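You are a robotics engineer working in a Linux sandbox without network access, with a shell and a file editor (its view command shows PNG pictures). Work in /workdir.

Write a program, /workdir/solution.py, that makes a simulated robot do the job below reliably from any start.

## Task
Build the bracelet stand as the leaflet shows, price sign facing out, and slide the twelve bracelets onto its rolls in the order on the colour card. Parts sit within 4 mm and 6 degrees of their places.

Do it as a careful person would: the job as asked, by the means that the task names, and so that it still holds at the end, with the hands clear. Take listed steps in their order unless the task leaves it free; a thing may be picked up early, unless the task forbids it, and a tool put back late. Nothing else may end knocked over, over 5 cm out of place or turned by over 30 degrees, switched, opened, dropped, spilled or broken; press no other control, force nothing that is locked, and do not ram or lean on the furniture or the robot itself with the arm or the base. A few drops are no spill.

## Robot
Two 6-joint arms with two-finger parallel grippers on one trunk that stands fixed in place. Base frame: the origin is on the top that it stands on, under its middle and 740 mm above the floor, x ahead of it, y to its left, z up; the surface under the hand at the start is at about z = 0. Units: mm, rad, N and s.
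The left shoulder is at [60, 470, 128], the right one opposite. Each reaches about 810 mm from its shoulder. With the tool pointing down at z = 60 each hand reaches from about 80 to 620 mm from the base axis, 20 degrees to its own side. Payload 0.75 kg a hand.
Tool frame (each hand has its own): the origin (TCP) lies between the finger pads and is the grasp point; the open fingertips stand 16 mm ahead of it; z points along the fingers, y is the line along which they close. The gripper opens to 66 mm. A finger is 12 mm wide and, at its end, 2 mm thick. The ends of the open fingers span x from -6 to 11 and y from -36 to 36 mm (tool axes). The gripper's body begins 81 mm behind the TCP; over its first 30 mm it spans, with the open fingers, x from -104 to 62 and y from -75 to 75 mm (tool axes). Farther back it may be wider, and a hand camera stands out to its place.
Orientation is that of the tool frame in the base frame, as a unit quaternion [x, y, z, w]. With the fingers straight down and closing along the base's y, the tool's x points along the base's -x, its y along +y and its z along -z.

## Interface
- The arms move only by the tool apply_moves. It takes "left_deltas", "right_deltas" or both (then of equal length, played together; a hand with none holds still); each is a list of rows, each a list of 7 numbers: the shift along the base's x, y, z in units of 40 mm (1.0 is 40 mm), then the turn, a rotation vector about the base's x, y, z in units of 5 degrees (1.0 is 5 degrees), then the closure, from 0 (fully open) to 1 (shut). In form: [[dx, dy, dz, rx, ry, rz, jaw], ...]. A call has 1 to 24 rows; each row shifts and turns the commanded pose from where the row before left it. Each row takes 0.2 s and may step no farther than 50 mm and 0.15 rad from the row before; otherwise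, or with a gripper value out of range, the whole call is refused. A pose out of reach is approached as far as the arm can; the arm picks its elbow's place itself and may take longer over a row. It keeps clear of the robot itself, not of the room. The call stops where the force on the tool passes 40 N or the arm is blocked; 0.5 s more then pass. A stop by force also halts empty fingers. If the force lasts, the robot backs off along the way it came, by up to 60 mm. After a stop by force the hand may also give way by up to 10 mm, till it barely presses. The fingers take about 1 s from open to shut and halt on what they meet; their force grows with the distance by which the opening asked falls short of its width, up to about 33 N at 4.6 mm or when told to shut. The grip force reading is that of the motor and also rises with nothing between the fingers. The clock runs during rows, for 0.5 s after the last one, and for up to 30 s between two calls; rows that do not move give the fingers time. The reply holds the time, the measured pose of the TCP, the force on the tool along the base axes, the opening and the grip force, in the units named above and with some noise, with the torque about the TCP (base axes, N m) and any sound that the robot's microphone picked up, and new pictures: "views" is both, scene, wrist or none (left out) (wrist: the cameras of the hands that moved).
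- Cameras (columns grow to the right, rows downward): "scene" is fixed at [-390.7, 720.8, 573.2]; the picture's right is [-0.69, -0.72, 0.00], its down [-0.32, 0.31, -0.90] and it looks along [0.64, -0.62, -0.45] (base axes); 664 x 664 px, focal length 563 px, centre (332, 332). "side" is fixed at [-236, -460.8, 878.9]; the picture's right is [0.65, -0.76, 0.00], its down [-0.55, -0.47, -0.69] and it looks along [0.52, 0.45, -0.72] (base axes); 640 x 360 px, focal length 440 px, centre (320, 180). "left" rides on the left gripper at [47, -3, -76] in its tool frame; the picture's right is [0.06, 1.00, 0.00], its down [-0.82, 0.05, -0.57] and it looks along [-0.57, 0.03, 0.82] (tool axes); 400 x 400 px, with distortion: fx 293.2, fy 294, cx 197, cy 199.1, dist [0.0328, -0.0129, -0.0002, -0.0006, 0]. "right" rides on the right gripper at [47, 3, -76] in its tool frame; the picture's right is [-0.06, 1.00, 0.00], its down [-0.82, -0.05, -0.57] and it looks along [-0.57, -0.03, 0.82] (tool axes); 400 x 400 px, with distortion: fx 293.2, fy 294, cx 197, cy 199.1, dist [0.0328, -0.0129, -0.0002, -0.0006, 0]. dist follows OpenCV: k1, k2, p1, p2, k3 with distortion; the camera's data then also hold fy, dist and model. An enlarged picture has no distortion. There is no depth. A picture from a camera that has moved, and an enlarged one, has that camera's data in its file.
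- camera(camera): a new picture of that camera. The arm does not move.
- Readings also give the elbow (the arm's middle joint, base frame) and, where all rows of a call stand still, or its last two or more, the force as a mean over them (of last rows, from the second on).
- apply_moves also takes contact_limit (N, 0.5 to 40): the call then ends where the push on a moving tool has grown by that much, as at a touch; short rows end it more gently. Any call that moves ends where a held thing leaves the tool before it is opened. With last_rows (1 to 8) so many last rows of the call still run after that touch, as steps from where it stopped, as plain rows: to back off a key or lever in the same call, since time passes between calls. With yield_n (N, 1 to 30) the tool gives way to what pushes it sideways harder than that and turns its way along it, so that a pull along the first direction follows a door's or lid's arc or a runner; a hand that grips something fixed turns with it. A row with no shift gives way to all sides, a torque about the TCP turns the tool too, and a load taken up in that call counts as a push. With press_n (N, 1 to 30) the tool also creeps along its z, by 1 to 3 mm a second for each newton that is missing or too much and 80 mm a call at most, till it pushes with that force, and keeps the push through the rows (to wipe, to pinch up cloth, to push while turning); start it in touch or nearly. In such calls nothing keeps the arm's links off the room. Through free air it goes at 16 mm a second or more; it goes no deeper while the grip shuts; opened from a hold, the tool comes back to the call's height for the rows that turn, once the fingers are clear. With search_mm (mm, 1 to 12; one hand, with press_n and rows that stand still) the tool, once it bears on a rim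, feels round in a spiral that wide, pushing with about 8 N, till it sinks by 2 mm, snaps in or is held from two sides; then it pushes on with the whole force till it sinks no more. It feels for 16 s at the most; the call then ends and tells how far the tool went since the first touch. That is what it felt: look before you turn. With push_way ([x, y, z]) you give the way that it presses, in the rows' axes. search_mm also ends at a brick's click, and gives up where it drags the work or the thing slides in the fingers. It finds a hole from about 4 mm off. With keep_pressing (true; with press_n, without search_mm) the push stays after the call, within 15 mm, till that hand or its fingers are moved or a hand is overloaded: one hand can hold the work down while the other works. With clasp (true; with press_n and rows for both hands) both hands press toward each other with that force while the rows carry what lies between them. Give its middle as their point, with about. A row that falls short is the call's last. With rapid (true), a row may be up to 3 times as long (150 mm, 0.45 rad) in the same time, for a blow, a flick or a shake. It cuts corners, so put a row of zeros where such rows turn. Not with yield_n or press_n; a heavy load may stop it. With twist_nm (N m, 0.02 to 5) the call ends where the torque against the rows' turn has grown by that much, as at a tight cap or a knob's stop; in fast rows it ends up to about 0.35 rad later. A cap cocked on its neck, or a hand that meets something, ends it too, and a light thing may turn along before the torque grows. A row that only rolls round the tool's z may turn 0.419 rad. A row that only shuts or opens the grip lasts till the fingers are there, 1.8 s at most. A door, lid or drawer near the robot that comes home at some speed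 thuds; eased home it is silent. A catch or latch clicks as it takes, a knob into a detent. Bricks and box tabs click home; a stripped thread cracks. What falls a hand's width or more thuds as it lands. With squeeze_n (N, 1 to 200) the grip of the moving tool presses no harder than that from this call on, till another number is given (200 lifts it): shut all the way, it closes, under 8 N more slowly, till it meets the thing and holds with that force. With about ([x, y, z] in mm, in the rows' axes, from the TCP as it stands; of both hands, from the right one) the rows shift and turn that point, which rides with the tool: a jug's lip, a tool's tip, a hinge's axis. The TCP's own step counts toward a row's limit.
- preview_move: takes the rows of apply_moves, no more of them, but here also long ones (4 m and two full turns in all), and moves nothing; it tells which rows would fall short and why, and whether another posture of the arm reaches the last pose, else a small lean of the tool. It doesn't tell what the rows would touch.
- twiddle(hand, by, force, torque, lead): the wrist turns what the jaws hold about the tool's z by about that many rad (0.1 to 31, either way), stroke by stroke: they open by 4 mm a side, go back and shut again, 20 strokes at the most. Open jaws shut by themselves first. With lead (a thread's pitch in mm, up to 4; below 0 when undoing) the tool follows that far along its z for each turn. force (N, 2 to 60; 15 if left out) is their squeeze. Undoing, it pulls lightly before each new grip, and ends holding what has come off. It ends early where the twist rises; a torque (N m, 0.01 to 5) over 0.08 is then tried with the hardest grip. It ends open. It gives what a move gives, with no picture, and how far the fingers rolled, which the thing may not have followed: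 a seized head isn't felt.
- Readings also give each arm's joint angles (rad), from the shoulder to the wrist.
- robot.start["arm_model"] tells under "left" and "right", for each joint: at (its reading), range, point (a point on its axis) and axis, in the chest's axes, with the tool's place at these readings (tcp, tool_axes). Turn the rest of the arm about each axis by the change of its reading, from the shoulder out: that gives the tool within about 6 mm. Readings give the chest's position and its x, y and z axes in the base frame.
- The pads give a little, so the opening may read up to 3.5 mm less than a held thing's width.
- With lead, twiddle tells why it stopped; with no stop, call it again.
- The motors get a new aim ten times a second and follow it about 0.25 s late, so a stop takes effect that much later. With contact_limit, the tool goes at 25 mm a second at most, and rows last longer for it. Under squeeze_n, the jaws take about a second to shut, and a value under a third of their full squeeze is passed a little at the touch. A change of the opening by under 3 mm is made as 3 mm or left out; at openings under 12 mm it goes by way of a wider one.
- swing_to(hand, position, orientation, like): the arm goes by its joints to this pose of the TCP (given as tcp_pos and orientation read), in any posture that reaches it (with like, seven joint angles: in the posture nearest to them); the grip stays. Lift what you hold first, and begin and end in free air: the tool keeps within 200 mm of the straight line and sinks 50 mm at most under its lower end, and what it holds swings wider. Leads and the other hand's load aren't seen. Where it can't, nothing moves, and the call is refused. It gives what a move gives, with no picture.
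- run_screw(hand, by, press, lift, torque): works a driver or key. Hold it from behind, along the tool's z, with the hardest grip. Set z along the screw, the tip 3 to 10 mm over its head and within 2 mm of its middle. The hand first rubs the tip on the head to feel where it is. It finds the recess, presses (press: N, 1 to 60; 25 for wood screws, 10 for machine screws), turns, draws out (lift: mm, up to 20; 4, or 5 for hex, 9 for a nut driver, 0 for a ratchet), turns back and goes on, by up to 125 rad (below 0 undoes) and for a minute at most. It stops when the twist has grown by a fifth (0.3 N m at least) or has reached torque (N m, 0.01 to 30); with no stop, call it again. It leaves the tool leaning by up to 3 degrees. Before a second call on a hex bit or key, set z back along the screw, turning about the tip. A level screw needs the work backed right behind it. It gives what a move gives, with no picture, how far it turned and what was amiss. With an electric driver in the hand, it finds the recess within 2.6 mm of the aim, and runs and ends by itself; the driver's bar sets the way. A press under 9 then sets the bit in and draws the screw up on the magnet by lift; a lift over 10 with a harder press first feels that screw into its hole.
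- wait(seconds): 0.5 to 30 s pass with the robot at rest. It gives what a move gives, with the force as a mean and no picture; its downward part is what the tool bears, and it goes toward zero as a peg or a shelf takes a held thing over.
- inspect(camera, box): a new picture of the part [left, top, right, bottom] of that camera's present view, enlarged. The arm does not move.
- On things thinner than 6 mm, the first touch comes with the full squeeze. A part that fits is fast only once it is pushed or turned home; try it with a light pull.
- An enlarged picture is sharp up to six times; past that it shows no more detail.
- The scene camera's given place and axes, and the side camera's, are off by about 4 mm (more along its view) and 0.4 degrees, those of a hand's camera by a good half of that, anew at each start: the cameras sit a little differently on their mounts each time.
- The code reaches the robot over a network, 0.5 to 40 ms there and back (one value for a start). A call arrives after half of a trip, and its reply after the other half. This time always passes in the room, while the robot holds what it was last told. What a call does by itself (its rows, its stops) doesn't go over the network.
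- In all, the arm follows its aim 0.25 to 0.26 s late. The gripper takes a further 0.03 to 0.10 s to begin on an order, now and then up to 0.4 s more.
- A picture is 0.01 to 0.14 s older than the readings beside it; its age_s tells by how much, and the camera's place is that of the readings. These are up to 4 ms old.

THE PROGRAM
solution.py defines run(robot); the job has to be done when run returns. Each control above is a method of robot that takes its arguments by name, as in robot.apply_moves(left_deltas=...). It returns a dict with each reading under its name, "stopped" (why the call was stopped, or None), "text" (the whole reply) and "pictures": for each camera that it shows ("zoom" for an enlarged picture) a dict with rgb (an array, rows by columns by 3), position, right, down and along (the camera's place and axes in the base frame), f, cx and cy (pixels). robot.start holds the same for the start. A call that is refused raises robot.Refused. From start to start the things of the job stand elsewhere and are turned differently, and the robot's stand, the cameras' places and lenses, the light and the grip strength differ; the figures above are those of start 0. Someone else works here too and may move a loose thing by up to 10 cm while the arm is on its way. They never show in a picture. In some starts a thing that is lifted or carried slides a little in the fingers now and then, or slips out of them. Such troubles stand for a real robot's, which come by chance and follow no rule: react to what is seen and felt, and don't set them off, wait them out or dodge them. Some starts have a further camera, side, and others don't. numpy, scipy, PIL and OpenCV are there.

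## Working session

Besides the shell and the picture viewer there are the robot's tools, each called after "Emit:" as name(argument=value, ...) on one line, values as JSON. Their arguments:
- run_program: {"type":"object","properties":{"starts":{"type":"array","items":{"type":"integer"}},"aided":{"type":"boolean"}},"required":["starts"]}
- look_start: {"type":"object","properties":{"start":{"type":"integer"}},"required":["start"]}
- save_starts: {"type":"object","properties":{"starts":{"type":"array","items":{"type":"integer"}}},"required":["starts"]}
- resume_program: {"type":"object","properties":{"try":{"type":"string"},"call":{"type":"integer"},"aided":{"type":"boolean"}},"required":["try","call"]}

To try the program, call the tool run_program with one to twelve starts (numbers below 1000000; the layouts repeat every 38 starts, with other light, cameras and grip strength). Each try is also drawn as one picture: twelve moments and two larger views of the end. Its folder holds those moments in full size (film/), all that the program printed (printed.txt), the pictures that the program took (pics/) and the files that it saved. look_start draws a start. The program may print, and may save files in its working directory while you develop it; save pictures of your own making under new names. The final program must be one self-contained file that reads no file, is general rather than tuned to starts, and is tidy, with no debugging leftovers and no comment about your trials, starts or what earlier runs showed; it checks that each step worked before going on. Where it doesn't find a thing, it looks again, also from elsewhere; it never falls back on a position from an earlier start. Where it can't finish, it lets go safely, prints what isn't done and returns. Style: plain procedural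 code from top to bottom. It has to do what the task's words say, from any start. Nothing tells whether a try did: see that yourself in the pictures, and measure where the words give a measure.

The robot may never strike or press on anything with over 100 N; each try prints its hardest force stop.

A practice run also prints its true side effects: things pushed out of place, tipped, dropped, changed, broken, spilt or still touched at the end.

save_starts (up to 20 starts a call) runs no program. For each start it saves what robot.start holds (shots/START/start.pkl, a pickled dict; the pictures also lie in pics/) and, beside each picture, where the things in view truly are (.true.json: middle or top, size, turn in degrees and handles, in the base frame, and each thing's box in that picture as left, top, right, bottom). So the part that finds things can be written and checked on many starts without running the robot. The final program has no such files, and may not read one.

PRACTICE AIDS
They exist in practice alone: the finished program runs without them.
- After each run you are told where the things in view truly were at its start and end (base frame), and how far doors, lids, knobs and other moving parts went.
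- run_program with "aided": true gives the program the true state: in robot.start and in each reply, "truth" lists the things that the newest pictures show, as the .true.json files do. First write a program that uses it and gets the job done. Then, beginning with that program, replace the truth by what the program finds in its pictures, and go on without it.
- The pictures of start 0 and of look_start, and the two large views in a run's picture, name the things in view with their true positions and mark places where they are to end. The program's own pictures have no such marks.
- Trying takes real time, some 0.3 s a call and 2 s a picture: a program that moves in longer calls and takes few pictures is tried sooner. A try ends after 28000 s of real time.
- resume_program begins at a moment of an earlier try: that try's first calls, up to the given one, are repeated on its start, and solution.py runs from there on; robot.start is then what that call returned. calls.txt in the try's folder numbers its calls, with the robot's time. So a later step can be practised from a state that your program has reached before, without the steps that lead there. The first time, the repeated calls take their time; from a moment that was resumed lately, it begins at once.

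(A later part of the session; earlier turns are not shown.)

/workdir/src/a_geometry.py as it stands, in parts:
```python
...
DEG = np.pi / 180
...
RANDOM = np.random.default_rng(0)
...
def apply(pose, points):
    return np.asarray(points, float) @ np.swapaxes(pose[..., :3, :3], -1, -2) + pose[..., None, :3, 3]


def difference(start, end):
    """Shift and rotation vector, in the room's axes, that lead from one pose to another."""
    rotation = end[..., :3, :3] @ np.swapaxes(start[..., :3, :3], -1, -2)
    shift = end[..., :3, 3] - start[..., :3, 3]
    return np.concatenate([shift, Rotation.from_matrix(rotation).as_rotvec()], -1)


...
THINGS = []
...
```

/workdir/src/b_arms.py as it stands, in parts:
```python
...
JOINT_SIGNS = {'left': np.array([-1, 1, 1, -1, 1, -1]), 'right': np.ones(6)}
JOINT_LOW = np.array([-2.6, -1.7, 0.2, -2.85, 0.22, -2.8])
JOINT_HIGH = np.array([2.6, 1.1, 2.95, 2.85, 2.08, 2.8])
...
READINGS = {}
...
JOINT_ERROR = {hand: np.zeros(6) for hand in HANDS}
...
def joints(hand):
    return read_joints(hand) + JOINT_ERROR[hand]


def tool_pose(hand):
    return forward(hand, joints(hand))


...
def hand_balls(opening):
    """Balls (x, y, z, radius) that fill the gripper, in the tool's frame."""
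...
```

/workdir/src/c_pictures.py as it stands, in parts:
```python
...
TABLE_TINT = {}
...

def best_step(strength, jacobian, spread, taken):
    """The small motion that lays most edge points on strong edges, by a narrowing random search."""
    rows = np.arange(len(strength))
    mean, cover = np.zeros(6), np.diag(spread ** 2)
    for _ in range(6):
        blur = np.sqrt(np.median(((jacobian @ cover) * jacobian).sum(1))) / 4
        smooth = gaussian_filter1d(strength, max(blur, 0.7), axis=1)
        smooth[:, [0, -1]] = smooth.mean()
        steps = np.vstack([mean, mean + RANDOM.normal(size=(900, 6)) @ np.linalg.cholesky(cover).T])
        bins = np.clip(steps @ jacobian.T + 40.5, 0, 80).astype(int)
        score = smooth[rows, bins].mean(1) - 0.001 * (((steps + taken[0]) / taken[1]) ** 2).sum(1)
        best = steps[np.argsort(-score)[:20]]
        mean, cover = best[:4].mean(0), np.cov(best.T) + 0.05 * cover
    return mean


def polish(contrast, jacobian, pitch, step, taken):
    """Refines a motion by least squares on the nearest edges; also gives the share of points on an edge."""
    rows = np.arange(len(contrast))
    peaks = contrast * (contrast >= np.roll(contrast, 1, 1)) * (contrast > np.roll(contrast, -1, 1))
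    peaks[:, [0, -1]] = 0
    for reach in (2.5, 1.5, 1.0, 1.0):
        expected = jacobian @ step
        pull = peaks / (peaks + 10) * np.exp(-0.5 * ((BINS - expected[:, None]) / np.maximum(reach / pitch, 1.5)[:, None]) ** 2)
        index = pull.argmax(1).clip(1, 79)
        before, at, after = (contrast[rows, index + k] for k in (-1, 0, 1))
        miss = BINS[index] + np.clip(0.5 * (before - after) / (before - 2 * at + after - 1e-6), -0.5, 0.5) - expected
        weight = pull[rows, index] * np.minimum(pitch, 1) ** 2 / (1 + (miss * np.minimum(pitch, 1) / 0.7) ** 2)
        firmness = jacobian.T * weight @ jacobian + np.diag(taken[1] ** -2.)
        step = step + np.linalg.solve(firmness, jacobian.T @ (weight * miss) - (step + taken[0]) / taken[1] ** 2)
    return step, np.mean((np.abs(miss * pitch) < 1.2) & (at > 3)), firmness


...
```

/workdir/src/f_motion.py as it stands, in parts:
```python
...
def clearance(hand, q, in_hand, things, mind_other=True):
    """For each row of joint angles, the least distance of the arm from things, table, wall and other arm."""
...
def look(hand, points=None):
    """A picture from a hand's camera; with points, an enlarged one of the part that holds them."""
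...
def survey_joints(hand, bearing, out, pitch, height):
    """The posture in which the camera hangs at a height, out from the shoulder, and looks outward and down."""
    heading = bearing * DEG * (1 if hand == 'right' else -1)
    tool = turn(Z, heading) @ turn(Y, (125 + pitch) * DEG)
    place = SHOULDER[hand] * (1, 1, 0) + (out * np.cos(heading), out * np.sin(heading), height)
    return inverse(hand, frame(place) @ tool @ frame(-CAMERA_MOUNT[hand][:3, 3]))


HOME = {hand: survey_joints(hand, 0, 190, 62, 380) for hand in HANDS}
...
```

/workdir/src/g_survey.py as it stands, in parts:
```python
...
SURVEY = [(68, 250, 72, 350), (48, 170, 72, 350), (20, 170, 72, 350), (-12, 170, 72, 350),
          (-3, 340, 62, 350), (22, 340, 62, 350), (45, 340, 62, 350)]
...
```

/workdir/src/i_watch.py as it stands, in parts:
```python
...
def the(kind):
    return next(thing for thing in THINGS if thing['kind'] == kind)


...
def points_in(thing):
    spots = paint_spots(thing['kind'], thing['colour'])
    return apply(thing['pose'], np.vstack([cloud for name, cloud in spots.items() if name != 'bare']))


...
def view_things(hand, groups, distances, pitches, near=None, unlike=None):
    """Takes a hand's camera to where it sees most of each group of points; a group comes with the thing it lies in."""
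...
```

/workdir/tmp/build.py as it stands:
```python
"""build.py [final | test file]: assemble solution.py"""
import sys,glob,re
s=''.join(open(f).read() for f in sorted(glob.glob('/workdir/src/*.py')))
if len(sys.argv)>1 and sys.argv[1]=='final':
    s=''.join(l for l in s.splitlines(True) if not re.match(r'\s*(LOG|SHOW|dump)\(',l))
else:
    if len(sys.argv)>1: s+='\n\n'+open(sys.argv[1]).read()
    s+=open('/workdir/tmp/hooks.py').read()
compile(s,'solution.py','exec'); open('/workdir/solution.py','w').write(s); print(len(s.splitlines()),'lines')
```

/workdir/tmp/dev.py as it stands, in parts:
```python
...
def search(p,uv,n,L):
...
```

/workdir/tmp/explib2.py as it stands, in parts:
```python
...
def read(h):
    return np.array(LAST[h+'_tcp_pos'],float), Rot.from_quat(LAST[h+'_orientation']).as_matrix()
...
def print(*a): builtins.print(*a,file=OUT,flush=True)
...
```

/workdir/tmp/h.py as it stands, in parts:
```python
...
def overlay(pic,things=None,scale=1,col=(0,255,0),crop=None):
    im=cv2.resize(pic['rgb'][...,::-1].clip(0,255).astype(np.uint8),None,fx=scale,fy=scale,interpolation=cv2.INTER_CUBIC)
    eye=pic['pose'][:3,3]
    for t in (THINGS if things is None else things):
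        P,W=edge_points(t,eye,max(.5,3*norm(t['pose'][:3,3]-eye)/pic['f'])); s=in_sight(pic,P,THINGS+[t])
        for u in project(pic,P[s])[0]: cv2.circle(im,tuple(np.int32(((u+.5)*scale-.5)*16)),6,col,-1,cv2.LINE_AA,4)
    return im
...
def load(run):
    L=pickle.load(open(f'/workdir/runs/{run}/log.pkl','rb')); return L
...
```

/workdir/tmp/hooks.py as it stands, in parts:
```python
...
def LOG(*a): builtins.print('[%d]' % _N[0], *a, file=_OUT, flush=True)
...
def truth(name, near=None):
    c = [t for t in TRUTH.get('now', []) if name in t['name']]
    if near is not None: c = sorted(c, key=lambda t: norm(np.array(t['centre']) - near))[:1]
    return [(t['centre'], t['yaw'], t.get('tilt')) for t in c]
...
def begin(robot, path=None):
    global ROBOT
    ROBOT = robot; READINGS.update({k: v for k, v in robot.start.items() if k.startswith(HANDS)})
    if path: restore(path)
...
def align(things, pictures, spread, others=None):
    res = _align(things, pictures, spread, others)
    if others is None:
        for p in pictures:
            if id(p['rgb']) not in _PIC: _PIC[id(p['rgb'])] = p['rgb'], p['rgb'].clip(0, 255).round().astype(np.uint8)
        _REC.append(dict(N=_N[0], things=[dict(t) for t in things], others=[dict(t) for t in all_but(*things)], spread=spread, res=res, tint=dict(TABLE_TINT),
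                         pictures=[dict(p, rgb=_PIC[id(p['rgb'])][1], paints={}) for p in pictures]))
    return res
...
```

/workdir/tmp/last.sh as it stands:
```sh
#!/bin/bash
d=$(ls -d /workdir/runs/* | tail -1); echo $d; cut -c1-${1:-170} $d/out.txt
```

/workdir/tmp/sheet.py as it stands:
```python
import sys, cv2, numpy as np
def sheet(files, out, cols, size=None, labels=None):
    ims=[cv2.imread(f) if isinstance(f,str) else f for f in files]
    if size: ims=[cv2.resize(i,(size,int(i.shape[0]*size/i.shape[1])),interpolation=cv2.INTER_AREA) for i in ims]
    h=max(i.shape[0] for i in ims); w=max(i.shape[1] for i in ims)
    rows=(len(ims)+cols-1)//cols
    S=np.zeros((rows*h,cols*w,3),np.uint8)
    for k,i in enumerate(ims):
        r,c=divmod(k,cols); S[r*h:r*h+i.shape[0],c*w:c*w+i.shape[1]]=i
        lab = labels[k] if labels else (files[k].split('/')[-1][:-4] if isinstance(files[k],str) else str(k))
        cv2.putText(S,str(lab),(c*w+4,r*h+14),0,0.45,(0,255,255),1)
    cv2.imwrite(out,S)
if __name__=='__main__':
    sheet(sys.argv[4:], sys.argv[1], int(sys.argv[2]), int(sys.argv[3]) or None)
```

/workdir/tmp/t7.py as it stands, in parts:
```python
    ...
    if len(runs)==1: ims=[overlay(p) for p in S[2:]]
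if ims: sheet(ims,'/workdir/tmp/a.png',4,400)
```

```bash
cd /workdir; tmp/last.sh 520 | grep -v "settle\|view"
```

```text
/workdir/runs/013_start13
[111]    camera [ 5.15  3.42 -0.51  1.02 -0.6  -0.25] share 0.84 doubt 0.42
[115]    camera [-8.03  6.02 -1.22  0.71 -0.37 -0.59] share 0.84 doubt 0.79
[115]    refit short post None [-0.33  0.34 -0.1   0.47 -0.73 -0.06] share 0.84 paint 0.92 doubt 0.18
[116] [ 1.43  2.58 28.6  -0.72  0.46 -0.22] ([([360.0, 101.0, 85.0], -180.0, 0)], [([395.0, 100.0, 15.0], -90.0, 0)])
[118] plain (0, 0) start [ 0.43 -0.21 26.27 -0.04 -0.14 -0.18]
[119]   -> [ 3.95  0.19 22.76 -0.38 -0.95 -0.38] [-3.9, 7.6, 7.2]
[121]   -> [12.9   1.06 10.35 -1.19 -1.98  0.22] [2.1, 1.1, 11.1] ([([371.0, 99.0, 72.0], -180.0, 14)], [([395.0, 100.0, 15.0], -90.0, 0)])
[122]   eased [12.58  0.77 10.74 -1.05 -1.88 -0.07] [-3.0, 3.5, -1.4]
[123]   up [12.34  0.08 24.14 -0.81 -1.47  0.21]
[129] plain (1.5, 0) start [ 1.66 -0.27 27.1  -0.06 -0.27  0.14]
[130]   -> [ 3.39  0.18 18.83 -0.12 -0.69  0.01] [-1.2, 2.6, 4.5]
[132]   -> [16.73  2.24  8.66 -1.42 -2.15  0.67] [4.2, 0.4, 8.7] ([([376.0, 100.0, 72.0], -179.0, 30)], [([395.0, 100.0, 15.0], -90.0, 0)])
[133]   eased [17.54  2.21  9.06 -1.56 -2.23  0.77] [0.3, 1.0, -0.9]
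[134]   up [16.57  2.89 24.16 -1.17 -1.7   1.07]
[140] plain (0, 1.5) start [-0.36  0.49 23.49 -0.11  0.21  0.13]
[141]   -> [ 1.01  1.41 16.05 -0.31 -0.36  0.21] [-1.2, 1.3, -1.7]
[143]   -> [10.41  2.37  7.02 -1.33 -1.96  0.41] [2.6, -0.9, 9.4] ([([371.0, 101.0, 73.0], -179.0, 46)], [([395.0, 100.0, 15.0], -90.0, 0)])
[144]   eased [11.44  0.93  7.42 -1.8  -2.15  0.36] [1.2, -2.8, -1.6]
[145]   up [10.33  2.54 25.36 -1.27 -1.79  0.37]
[150] plain (-2.5, 0) start [-2.87 -0.11 26.66  0.07 -0.07 -0.36]
[151]   -> [-2.36 -1.05 16.7  -0.42 -0.1  -0.19] [-0.7, 1.0, -0.8]
[153]   -> [ 3.06 -0.72  1.36 -0.53 -0.83 -0.37] [0.5, 0.8, 4.3] ([([365.0, 97.0, 68.0], -180.0, 55)], [([395.0, 100.0, 15.0], -90.0, 0)])
[154]   eased [ 3.87 -1.4   1.95 -0.76 -0.92 -0.59] [1.6, -4.1, -0.6]
[155]   up [ 4.05 -1.46 26.83 -0.32 -0.64 -0.79]
[161] search (2, 2) start [ 3.03  0.7  27.77 -0.12 -0.18 -0.29]
[162]   -> [ 2.95  0.94 25.26 -0.23 -0.23 -0.18] [0.8, -1.3, 0.4]
[164]   search [  6.22   0.03 -23.93  -1.33   0.98  -0.26] 286.2 stopped in row 3 (left hand): it sank and bears again, or is held from two sides; the commanded pose is now the measured one ["left joints allow a turn about the tool's z of: [1.047, -4.887]", 'the left tool went since the first touch: [2.4, 1.5, -24.2]', 'stopped in row 3 (left hand): it sank and bears again, or is held from two sides; the commanded pose is now the measured one'] [-0.5, 0.2, 2.3] ([([372.0, 98.0, 42.0], 168.0, 88)], [([395.0, 100.0, 
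[165]   up [ 6.14 -0.58 23.73 -0.72  1.41 -0.37]
[171] search (-3, 1) start [-1.84  0.19 26.78 -0.07 -0.22  0.02]
[172]   -> [-1.69  0.13 23.7  -0.1  -0.37  0.04] [0.6, 0.7, -0.2]
[174]   search [ -8.4   -2.49 -24.2   -1.85  -1.26  -1.61] 320.7 None ["left joints allow a turn about the tool's z of: [1.047, -4.887]", 'the left tool went since the first touch: [-8.1, 0.2, -0.6]'] [-2.1, -2.5, 11.3] ([([357.0, 96.0, 42.0], 133.0, 89)], [([395.0, 100.0, 15.0], -90.0, 0)])
[175]   up [-3.41 10.37 13.52  0.23  0.3  -0.5 ]
[175] real time 71 cpu 2
```

```bash
cd /workdir; cat >> tmp/h.py <<'E'
def recs(run):
    R=pickle.load(open(glob.glob(f'/workdir/runs/{run}*/aligns.pkl')[0],'rb'))
    for r in R:
        r['pictures']=[dict(p,rgb=p['rgb'].astype(np.float32),paints={}) for p in r['pictures']]
    return R
def replay(r,jitter=0,spread=None):
    TABLE_TINT.update(r['tint']); THINGS[:]=r['others']+r['things']
    return align(r['things'],r['pictures'],r['spread'] if spread is None else spread,r['others'])
def dif(r,motion):
    P=r['things'][0]['pose']; return difference(P,motion@P)/np.repeat([1,DEG],3)
def view_rec(r,motion,scale=1):
    THINGS[:]=r['others']+[dict(t,pose=motion@t['pose']) for t in r['things']]
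    return [overlay(p,THINGS[len(r['others']):],scale) for p in r['pictures']]
E
cat > tmp/r1.py <<'E'
from h import *
R=recs('013'); ims=[]
for r in R:
    print(r['things'][0]['kind'],dif(r,r['res'][0]),r['res'][1:])
    best=None
    for k in range(5):
        t=time.time(); m,s,d=replay(r); print('   ',dif(r,m),round(s,2),round(d,2),round(time.time()-t,2))
        if best is None or s>best[1]: best=m,s
    ims+=view_rec(r,best[0],1.5)
sheet(ims[:2],'tmp/a.png',2)
E
PYTHONPATH=tmp python3 tmp/r1.py
```

```text
Traceback (most recent call last):
  File "/workdir/tmp/r1.py", line 1, in <module>
    from h import *
  File "/workdir/tmp/h.py", line 3, in <module>
    from sheet import sheet
  File "/workdir/tmp/sheet.py", line 1, in <module>
    import sys, cv2, numpy as np
ModuleNotFoundError: No module named 'cv2'
```

View /workdir/tmp/a.png

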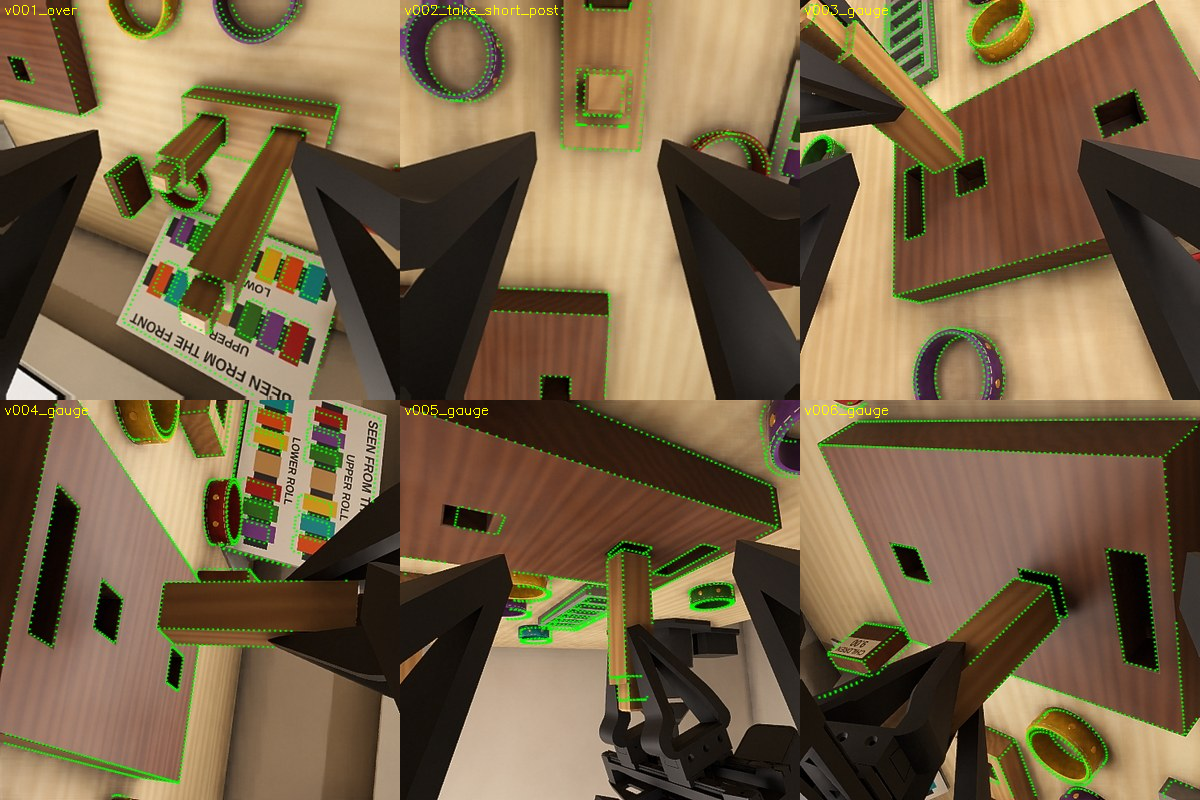

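```bash
cd /workdir; python3 tmp/r1.py
```

```text
base [ 5.15  3.42 -0.51  1.02 -0.6  -0.25] (np.float64(0.835820895522388), np.float64(0.4167310679177231))
    [ 5.17  3.41 -0.52  0.99 -0.61 -0.24] 0.84 0.41 0.06
    [ 5.12  3.38 -0.48  0.99 -0.6  -0.23] 0.84 0.42 0.04
    [ 5.19  3.48 -0.55  1.04 -0.6  -0.26] 0.84 0.42 0.04
    [ 5.13  3.37 -0.47  0.99 -0.6  -0.23] 0.84 0.41 0.04
    [ 5.15  3.38 -0.49  0.98 -0.61 -0.24] 0.85 0.41 0.04
base [-8.03  6.02 -1.22  0.71 -0.37 -0.59] (np.float64(0.843065693430657), np.float64(0.793160136365848))
    [-6.01  3.48  0.12  0.39 -0.44 -0.5 ] 0.74 0.82 0.05
    [-6.2   3.83 -0.06  0.44 -0.4  -0.49] 0.74 0.81 0.04
    [-2.95  0.7   1.65  0.03 -0.28 -0.18] 0.89 0.52 0.04
    [-6.53  4.43 -0.36  0.51 -0.35 -0.48] 0.79 0.83 0.04
    [-7.98  6.06 -1.23  0.71 -0.35 -0.56] 0.85 0.79 0.04
short post [-0.33  0.34 -0.1   0.47 -0.73 -0.06] (np.float64(0.8372881355932204), np.float64(0.1808316309953147))
    [-0.33  0.35 -0.11  0.45 -0.74 -0.07] 0.83 0.18 0.09
    [-0.33  0.34 -0.1   0.46 -0.73 -0.06] 0.83 0.18 0.05
    [-0.33  0.34 -0.1   0.46 -0.74 -0.06] 0.84 0.18 0.05
    [-0.33  0.35 -0.1   0.45 -0.75 -0.06] 0.84 0.18 0.05
    [-0.33  0.34 -0.1   0.46 -0.73 -0.06] 0.84 0.18 0.05
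```

View /workdir/tmp/a.png

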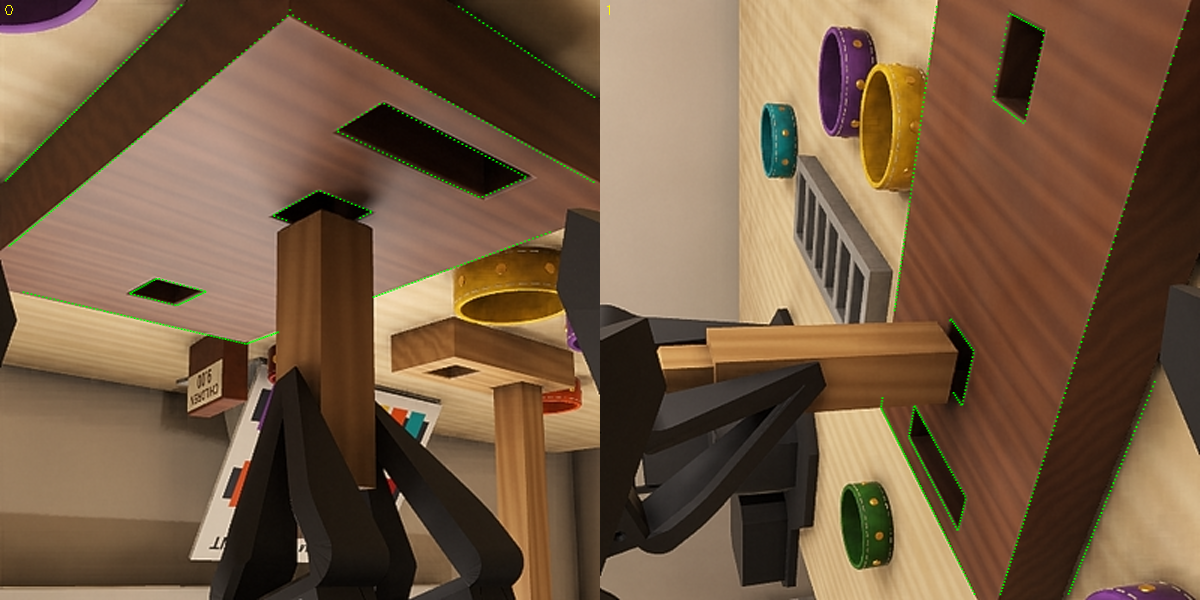

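```bash
cd /workdir; cat > tmp/e5.py <<'E'
def run(robot):
    begin(robot, '/workdir/runs/012_start13/s2.pkl')
    base, post, hand = the('base'), the('short post'), 'right'
    joint = apply(base['pose'], [(0, -35, 15)])[0]
    rng = np.random.default_rng(2)
    groups = [(joint + RANDOM.uniform(-1, 1, (40, 3)) * (16, 16, 0) + 2 * Z, base), (points_in(post), post), (apply(base['pose'], RANDOM.uniform(-1, 1, (20, 3)) * (70, 105, 0) + 16 * Z), None)]
    picture = None
    for k in range(14):
        view_things(hand, groups, ((220, 280, 340)[k % 3],), (rng.choice((30, 40, 52)),), unlike=picture, near=HOME[hand] + rng.normal(0, 1, 6))
        picture = look(hand, np.vstack([points for points, _ in groups]))
        motion, share, doubt = align([base], [picture], (6, 6, 6, 1.5, 1.5, 1.5))
        LOG('   camera', difference(base['pose'], motion @ base['pose']) / np.repeat([1, DEG], 3), 'share %.2f doubt %.2f' % (share, doubt), picture['f'], truth('short'))
E
python3 tmp/build.py tmp/e5.py
```

```text
1200 lines
```

Emit:
resume_program(try="012_start13", call=109, aided=true)

```text
start 13: the program ran to its end; ended at 225 s after 14 calls; force stops 0; side effects: stand post short is still touched; picture: runs/014_start13/film.png
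truly, at the start (base frame, mm): weighted stand base middle [395.0, 100.0, 15.0], turned -90.0 degrees; short oak post middle [490.0, 318.0, 57.0], turned -90.0 degrees; velvet roll middle [395.0, -150.0, 21.0], turned -90.0 degrees; studded bracelet middle [305.0, 530.0, 10.0], turned -124.0 degrees; studded bracelet middle [531.0, 469.0, 10.0], turned 72.0 degrees; studded bracelet middle [398.0, 253.0, 10.0], turned 109.0 degrees; studded bracelet middle [470.0, -13.0, 10.0], turned 94.0 degrees; studded bracelet middle [366.0, -321.0, 10.0], turned 137.0 degrees; studded bracelet middle [326.0, -25.0, 10.0], turned -150.0 degrees; tall oak post middle [490.0, 382.0, 95.0], turned -90.0 degrees; velvet roll middle [469.0, -202.0, 21.0], turned -80.0 degrees; studded bracelet middle [574.0, 276.0, 10.0], turned 102.0 degrees; studded bracelet middle [395.0, 344.0, 10.0], turned 59.0 degrees; studded bracelet middle [163.0, 216.0, 10.0], turned -73.0 degrees; studded bracelet middle [190.0, -288.0, 10.0], turned 56.0 degrees; studded bracelet middle [182.0, -88.0, 10.0], turned 179.0 degrees
truly, at the end (base frame, mm): weighted stand base middle [395.0, 100.0, 15.0], turned -90.0 degrees; short oak post middle [360.0, 101.0, 85.0], turned -180.0 degrees; velvet roll middle [395.0, -150.0, 21.0], turned -90.0 degrees; studded bracelet middle [305.0, 530.0, 10.0], turned -124.0 degrees; studded bracelet middle [531.0, 469.0, 10.0], turned 72.0 degrees; studded bracelet middle [398.0, 253.0, 10.0], turned 109.0 degrees; studded bracelet middle [470.0, -13.0, 10.0], turned 94.0 degrees; studded bracelet middle [366.0, -321.0, 10.0], turned 137.0 degrees; studded bracelet middle [326.0, -25.0, 10.0], turned -150.0 degrees; tall oak post middle [490.0, 382.0, 95.0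], turned -90.0 degrees; velvet roll middle [469.0, -202.0, 21.0], turned -80.0 degrees; studded bracelet middle [574.0, 276.0, 10.0], turned 102.0 degrees; studded bracelet middle [395.0, 344.0, 10.0], turned 59.0 degrees; studded bracelet middle [163.0, 216.0, 10.0], turned -73.0 degrees; studded bracelet middle [190.0, -288.0, 10.0], turned 56.0 degrees; studded bracelet middle [182.0, -88.0, 10.0], turned 179.0 degrees
 try: _run(robot)
         ~~~~^^^^^^^
  File "solution.py", line 1144, in run
    view_things(hand, groups, ((220, 280, 340)[k % 3],), (rng.choice((30, 40, 52)),), unlike=picture, near=HOME[hand] + rng.normal(0, 1, 6))
    ~~~~~~~~~~~^^^^^^^^^^^^^^^^^^^^^^^^^^^^^^^^^^^^^^^^^^^^^^^^^^^^^^^^^^^^^^^^^^^^^^^^^^^^^^^^^^^^^^^^^^^^^^^^^^^^^^^^^^^^^^^^^^^^^^^^^^^^^
  File "solution.py", line 1075, in view_things
    return follow(hand, path)
  File "solution.py", line 793, in follow
    raise Setback('the %s arm was stopped on its way' % hand)
<run_path>.Setback: the right arm was stopped on its way
```

```bash
cd /workdir; tmp/last.sh; cat > tmp/r1.py <<'E'
from h import *
R=recs('014'); ims=[]
for r in R: ims+=view_rec(r,r['res'][0],1)
sheet(ims[:12],'tmp/a.png',4,300)
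E
python3 tmp/r1.py
```

```text
/workdir/runs/014_start13
[111] TEXT ['right hand out of reach, approached as far as the arm can: row 8 (row 8: the arm is stretched; short by 8.0 mm and 0.035 rad)']
[112]    camera [-0.26  0.03 -1.84  0.38 -0.24 -0.07] share 0.95 doubt 0.48 662.7 [([360.0, 101.0, 85.0], -180.0, 0)]
[113] TEXT ['right hand out of reach, approached as far as the arm can: row 3 (row 3: the arm is stretched; short by 20.0 mm and 0.035 rad)']
[114] TEXT ['right hand out of reach, approached as far as the arm can: row 2 (row 2: the arm is stretched; short by 3.0 mm and 0.07 rad)']
[115]    camera [ 0.6  -0.44 -2.98  0.49 -0.12 -0.11] share 1.00 doubt 0.66 727.4 [([360.0, 101.0, 85.0], -180.0, 0)]
[118]    camera [-4.04  1.17 -1.56  0.7   0.22 -0.25] share 0.98 doubt 0.42 613.8 [([360.0, 101.0, 85.0], -180.0, 0)]
[120] TEXT ['right hand out of reach, approached as far as the arm can: row 9 (row 9: the arm is stretched; short by 3.0 mm and 0.052 rad)']
[122]    camera [-0.65  0.3   1.36  0.02 -0.2  -0.39] share 0.80 doubt 0.21 443.6 [([360.0, 101.0, 85.0], -180.0, 0)]
[123] stopped: stopped in row 24 (right hand): the arm was blocked; the commanded pose is now the measured one
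[123] Traceback (most recent call last):
  File "solution.py", line 1176, in run
    try: _run(robot)
         ~~~~^^^^^^^
  File "solution.py", line 1144, in run
    view_things(hand, groups, ((220, 280, 340)[k % 3],), (rng.choice((30, 40, 52)),), unlike=picture, near=HOME[hand] + rng.normal(0, 1, 6))
    ~~~~~~~~~~~^^^^^^^^^^^^^^^^^^^^^^^^^^^^^^^^^^^^^^^^^^^^^^^^^^^^^^^^^^^^^^^^^^^^^^^^^^^^^^^^^^^^^^^^^^^^^^^^^^^^^^^^^^^^^^^^^^^^^^^^^^^^^
  File "solution.py", line 1075, in view_things
    return follow(hand, path)
  File "solution.py", line 793, in follow
    raise Setback('the %s arm was stopped on its way' % hand)
<run_path>.Setback: the right arm was stopped on its way

[123] real time 16 cpu 1
```

View /workdir/tmp/a.png

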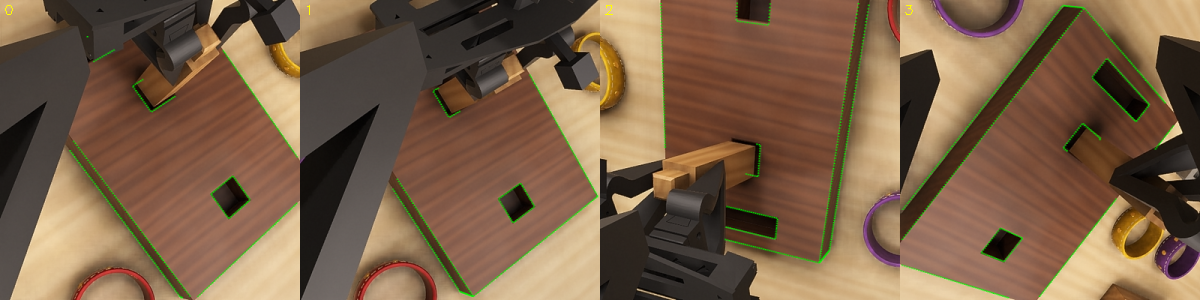

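```bash
cd /workdir; cat > tmp/r2.py <<'E'
from h import *
S=pickle.load(open('/workdir/runs/014_start13/state.pkl','rb'))
THINGS[:]=S['THINGS']; READINGS.update(S['READINGS']); JOINT_ERROR.update(S['JOINT_ERROR'])
print(joints('right'),S['AIM']['right'],READINGS['right_ft_force'],READINGS['right_joint angles'],tool_pose('right')[:3,3], tool_pose('left')[:3,3])
print(clearance('right',joints('right')[None],hand_balls(66),THINGS),clearance('right',joints('right')[None],hand_balls(66),THINGS,False))
import pickle
m=pickle.load(open('/workdir/shots/13/start.pkl','rb'))['arm_model']['right']
print([j['range'] for j in m['joints']] if 'joints' in m else m)
E
python3 tmp/r2.py; ls runs/014_start13/film; tail -5 runs/014_start13/calls.txt; python3 tmp/sheet.py tmp/a.png 2 500 $(ls runs/014_start13/film/* | tail -2)
```

```text
[ 1.25  0.57  0.34 -0.16  1.8   1.  ] [ 1.2   0.08  1.93 -0.12  0.36  1.16] [-1.2, -3.5, -5.0] [1.258, 0.716, 0.0, 0.058, -0.197, 1.953, 1.059] [256.56  23.71 353.13] [357.67 103.19 100.83]
[30.] [30.]
{'at': [-0.00052, -0.06615, 0.0, 1.73084, -0.00262, 1.49086, 0.00262], 'range': [[-3.05433, 3.05433], [-1.81514, 1.22173], [0.0, 0.0], [0.03491, 3.10669], [-3.05433, 3.05433], [-1.8326, 2.19911], [-3.05433, 3.05433]], 'point': [[60.0, -470.0, -48.0], [60.0, -470.0, 0.0], [60.0, -470.0, 0.0], [99.6, -470.0, 303.3], [298.7, -470.1, 284.6], [398.3, -470.2, 275.2], [396.8, -470.5, 170.4]], 'axis': [[0.0, 0.0, 1.0], [0.0006, 1.0, 0.0], [0.0, 0.0, 0.0], [0.0006, 1.0, 0.0], [0.9956, -0.0006, -0.0938], [0.0003, 1.0, -0.0026], [-0.0141, -0.0026, -0.9999]], 'slides': [False, False, False, False, False, False, False], 'tcp': [395.5, -470.7, 75.4], 'tool_axes': [[-0.9999, 0.0037, 0.0132], [0.0037, 1.0, -0.0027], [-0.0133, -0.0026, -0.9999]]}
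00_190s.png
01_190s.png
02_205s.png
03_205s.png
04_205s.png
05_205s.png
06_218s.png
07_218s.png
08_218s.png
09_218s.png
10_225s.png
11_225s.png
119 215.5 s apply_moves
120 217.8 s apply_moves
121 219.2 s apply_moves
122 219.2 s inspect
123 225.2 s apply_moves
```

View /workdir/tmp/a.png

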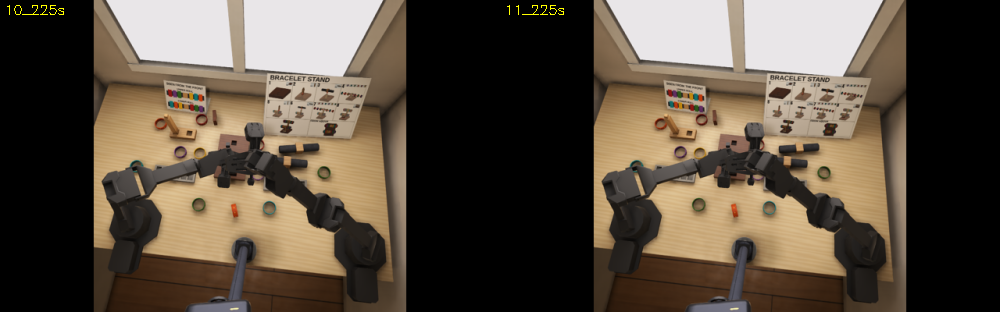

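```bash
cd /workdir; sed -i 's/JOINT_LOW = np.array(\[-2.6, -1.7, 0.2,/JOINT_LOW = np.array([-2.6, -1.7, 0.6,/' src/b_arms.py; python3 - <<'E'
import sys; sys.path.insert(0,'/workdir/tmp')
from h import *
for v in SURVEY: print(survey_joints('right',*v))
E
python3 tmp/build.py tmp/e5.py
```

```text
[ 1.18 -0.09  1.59 -0.    1.94 -0.01]
[ 0.83 -0.35  1.84 -0.    1.95 -0.01]
[ 0.34 -0.35  1.84 -0.    1.95 -0.01]
[-0.22 -0.35  1.84 -0.    1.95 -0.01]
[-0.06  0.16  1.24 -0.    1.87 -0.01]
[ 0.38  0.16  1.24 -0.    1.87 -0.01]
[ 0.78  0.16  1.24 -0.    1.87 -0.01]
1200 lines
```

Emit:
resume_program(try="012_start13", call=109, aided=true)

```text
start 13: the program ran to its end; ended at 292 s after 40 calls; force stops 0; side effects: stand post short is still touched; picture: runs/015_start13/film.png
truly, at the start (base frame, mm): weighted stand base middle [395.0, 100.0, 15.0], turned -90.0 degrees; short oak post middle [490.0, 318.0, 57.0], turned -90.0 degrees; velvet roll middle [395.0, -150.0, 21.0], turned -90.0 degrees; studded bracelet middle [305.0, 530.0, 10.0], turned -124.0 degrees; studded bracelet middle [531.0, 469.0, 10.0], turned 72.0 degrees; studded bracelet middle [398.0, 253.0, 10.0], turned 109.0 degrees; studded bracelet middle [470.0, -13.0, 10.0], turned 94.0 degrees; studded bracelet middle [366.0, -321.0, 10.0], turned 137.0 degrees; studded bracelet middle [326.0, -25.0, 10.0], turned -150.0 degrees; tall oak post middle [490.0, 382.0, 95.0], turned -90.0 degrees; velvet roll middle [469.0, -202.0, 21.0], turned -80.0 degrees; studded bracelet middle [574.0, 276.0, 10.0], turned 102.0 degrees; studded bracelet middle [395.0, 344.0, 10.0], turned 59.0 degrees; studded bracelet middle [163.0, 216.0, 10.0], turned -73.0 degrees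; studded bracelet middle [190.0, -288.0, 10.0], turned 56.0 degrees; studded bracelet middle [182.0, -88.0, 10.0], turned 179.0 degrees
truly, at the end (base frame, mm): weighted stand base middle [395.0, 100.0, 15.0], turned -90.0 degrees; short oak post middle [360.0, 101.0, 85.0], turned -180.0 degrees; velvet roll middle [395.0, -150.0, 21.0], turned -90.0 degrees; studded bracelet middle [305.0, 530.0, 10.0], turned -124.0 degrees; studded bracelet middle [531.0, 469.0, 10.0], turned 72.0 degrees; studded bracelet middle [398.0, 253.0, 10.0], turned 109.0 degrees; studded bracelet middle [470.0, -13.0, 10.0], turned 94.0 degrees; studded bracelet middle [366.0, -321.0, 10.0], turned 137.0 degrees; studded bracelet middle [326.0, -25.0, 10.0], turned -150.0 degrees; tall oak post middle [490.0, 382.0, 95.0], turned -90.0 degrees; velvet roll middle [469.0, -202.0, 21.0], turned -80.0 degrees; studded bracelet middle [574.0, 276.0, 10.0], turned 102.0 degrees; studded bracelet middle [395.0, 344.0, 10.0], turned 59.0 degrees; studded bracelet middle [163.0, 216.0, 10.0], turned -73.0 degrees; studded bracelet middle [190.0, -288.0, 10.0], turned 56.0 degrees; studded bracelet middle [182.0, -88.0, 10.0], turned 179.0 degrees
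```

```bash
cd /workdir; tmp/last.sh 90
```

```text
/workdir/runs/015_start13
[112]    camera [-1.01  0.48  1.03 -0.07 -0.37  0.02] share 0.85 doubt 0.20 399.4 [([360.0
[115]    camera [ 3.39  2.21 -1.11  0.97 -0.61 -0.22] share 0.89 doubt 0.44 556.3 [([360.0
[118]    camera [-2.03 -0.28 -0.32 -0.12 -0.14  0.08] share 0.94 doubt 0.31 567.0 [([360.0
[120]    camera [-1.41  0.26  0.74 -0.2  -0.16 -0.07] share 0.81 doubt 0.20 388.8 [([360.0
[123]    camera [ 0.88 -0.08  0.98  0.09 -0.3  -0.13] share 0.88 doubt 0.43 639.4 [([360.0
[126]    camera [-3.01  0.96  0.53  0.22  0.25  0.23] share 0.82 doubt 0.29 507.9 [([360.0
[129]    camera [-0.97  0.71  1.62 -0.   -0.21 -0.08] share 0.91 doubt 0.25 371.9 [([360.0
[131]    camera [-1.67  0.21  0.13 -0.13 -0.31 -0.03] share 0.79 doubt 0.46 468.2 [([360.0
[134]    camera [ 6.21  3.38 -3.46  1.47 -1.   -0.69] share 0.79 doubt 0.48 734.9 [([360.0
[137]    camera [-1.86  0.94 -0.11  0.23 -0.16  0.09] share 0.96 doubt 0.38 384.0 [([360.0
[140]    camera [ 1.49  0.12  0.19  0.46 -0.5  -0.24] share 0.94 doubt 0.30 588.9 [([360.0
[143]    camera [-6.2   4.12 -2.33  0.61 -0.05  0.08] share 0.74 doubt 0.41 507.9 [([360.0
[146]    camera [-1.12  0.61  0.72 -0.09 -0.25 -0.07] share 0.83 doubt 0.20 384.0 [([360.0
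[149]    camera [ 1.61  0.8   0.39  0.51 -0.6  -0.13] share 0.94 doubt 0.30 595.0 [([360.0
[149] real time 38 cpu 2
```

```bash
cd /workdir; python3 - <<'E'
s=open('src/c_pictures.py').read()
a=s.index('def best_step('); b=s.index('def polish(')
s=s[:a]+'''def telling(jacobian, spread):
    """Weights for edge points: more for the few that alone hold the fit in some direction."""
    scaled = jacobian * spread
    leverage = ((scaled @ inv(scaled.T @ scaled + 100 * np.eye(6))) * scaled).sum(1)
    return leverage / leverage.sum()


def best_step(strength, jacobian, spread, taken):
    """The small motion that lays most edge points on strong edges, by a narrowing random search."""
    rows, weights = np.arange(len(strength)), telling(jacobian, spread)
    blurred = np.array([gaussian_filter1d(strength, blur, axis=1) for blur in (0.7, 1.4, 2.8, 5.6)])
    blurred[..., [0, -1]] = blurred.mean()
    mean, cover = np.zeros(6), np.diag(spread ** 2)
    for _ in range(9):
        smooth = blurred[(np.log2(((jacobian @ cover) * jacobian).sum(1) + 1) / 2 - 0.8).clip(0, 3).astype(int), rows]
        steps = np.vstack([mean, mean + RANDOM.normal(size=(1500, 6)) @ np.linalg.cholesky(cover).T])
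        bins = np.clip(steps @ jacobian.T + 40.5, 0, 80).astype(int)
        score = smooth[rows, bins] @ weights - 0.001 * (((steps + taken[0]) / taken[1]) ** 2).sum(1)
        best = steps[np.argsort(-score)[:40]]
        mean, cover = best[:8].mean(0), np.cov(best.T) + 0.1 * cover
    return mean


'''+s[b:]
open('src/c_pictures.py','w').write(s)
E
cat > tmp/r1.py <<'E'
from h import *
R=recs('015')+recs('013')[:2]; ims=[]; P=[]
for i,r in enumerate(R):
    res=[replay(r) for k in range(4)]; D=np.array([dif(r,m[0]) for m in res])
    print(i,D[0],'spread',np.ptp(D,axis=0).max().round(2),[round(float(m[1]),2) for m in res])
    ims+=view_rec(r,res[0][0],1.5)
sheet([ims[int(k)] for k in sys.argv[1:]] or ims[:1],'tmp/a.png',2)
E
time python3 tmp/r1.py 8 11
```

```text
0 [-1.02  0.48  1.03 -0.08 -0.39  0.01] spread 0.0 [0.86, 0.86, 0.86, 0.86]
1 [ 3.36  2.18 -1.08  0.95 -0.61 -0.22] spread 0.09 [0.89, 0.88, 0.88, 0.88]
2 [-2.03 -0.28 -0.32 -0.12 -0.14  0.08] spread 0.02 [0.94, 0.94, 0.94, 0.94]
3 [-1.41  0.26  0.74 -0.2  -0.16 -0.07] spread 0.0 [0.81, 0.81, 0.81, 0.81]
4 [ 0.88 -0.08  0.98  0.09 -0.3  -0.13] spread 0.0 [0.88, 0.88, 0.88, 0.88]
5 [-2.99  0.83  0.63  0.18  0.21  0.23] spread 0.01 [0.82, 0.82, 0.82, 0.82]
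6 [-0.97  0.71  1.62 -0.   -0.21 -0.08] spread 0.01 [0.91, 0.91, 0.91, 0.91]
7 [-1.67  0.14  0.22 -0.16 -0.35 -0.05] spread 0.08 [0.79, 0.79, 0.8, 0.79]
8 [ 6.02  3.26 -3.32  1.41 -0.98 -0.68] spread 2.26 [0.8, 0.8, 0.8, 0.77]
9 [-2.09  1.03 -0.35  0.3  -0.2   0.07] spread 0.19 [0.95, 0.96, 0.95, 0.95]
10 [ 1.44  0.08  0.25  0.43 -0.48 -0.23] spread 0.03 [0.93, 0.93, 0.93, 0.93]
11 [-6.15  3.22 -1.74  0.43 -0.25 -0.04] spread 0.02 [0.72, 0.72, 0.72, 0.72]
12 [-1.12  0.61  0.72 -0.09 -0.24 -0.06] spread 0.01 [0.84, 0.84, 0.83, 0.84]
13 [ 1.54  0.74  0.47  0.47 -0.58 -0.12] spread 0.0 [0.94, 0.94, 0.94, 0.94]
14 [ 5.08  3.37 -0.44  1.02 -0.58 -0.23] spread 0.01 [0.84, 0.84, 0.84, 0.84]
15 [-2.95  0.71  1.64  0.03 -0.28 -0.18] spread 0.03 [0.89, 0.88, 0.9, 0.88]
real	0m5.771s
user	0m10.696s
sys	0m0.562s
```

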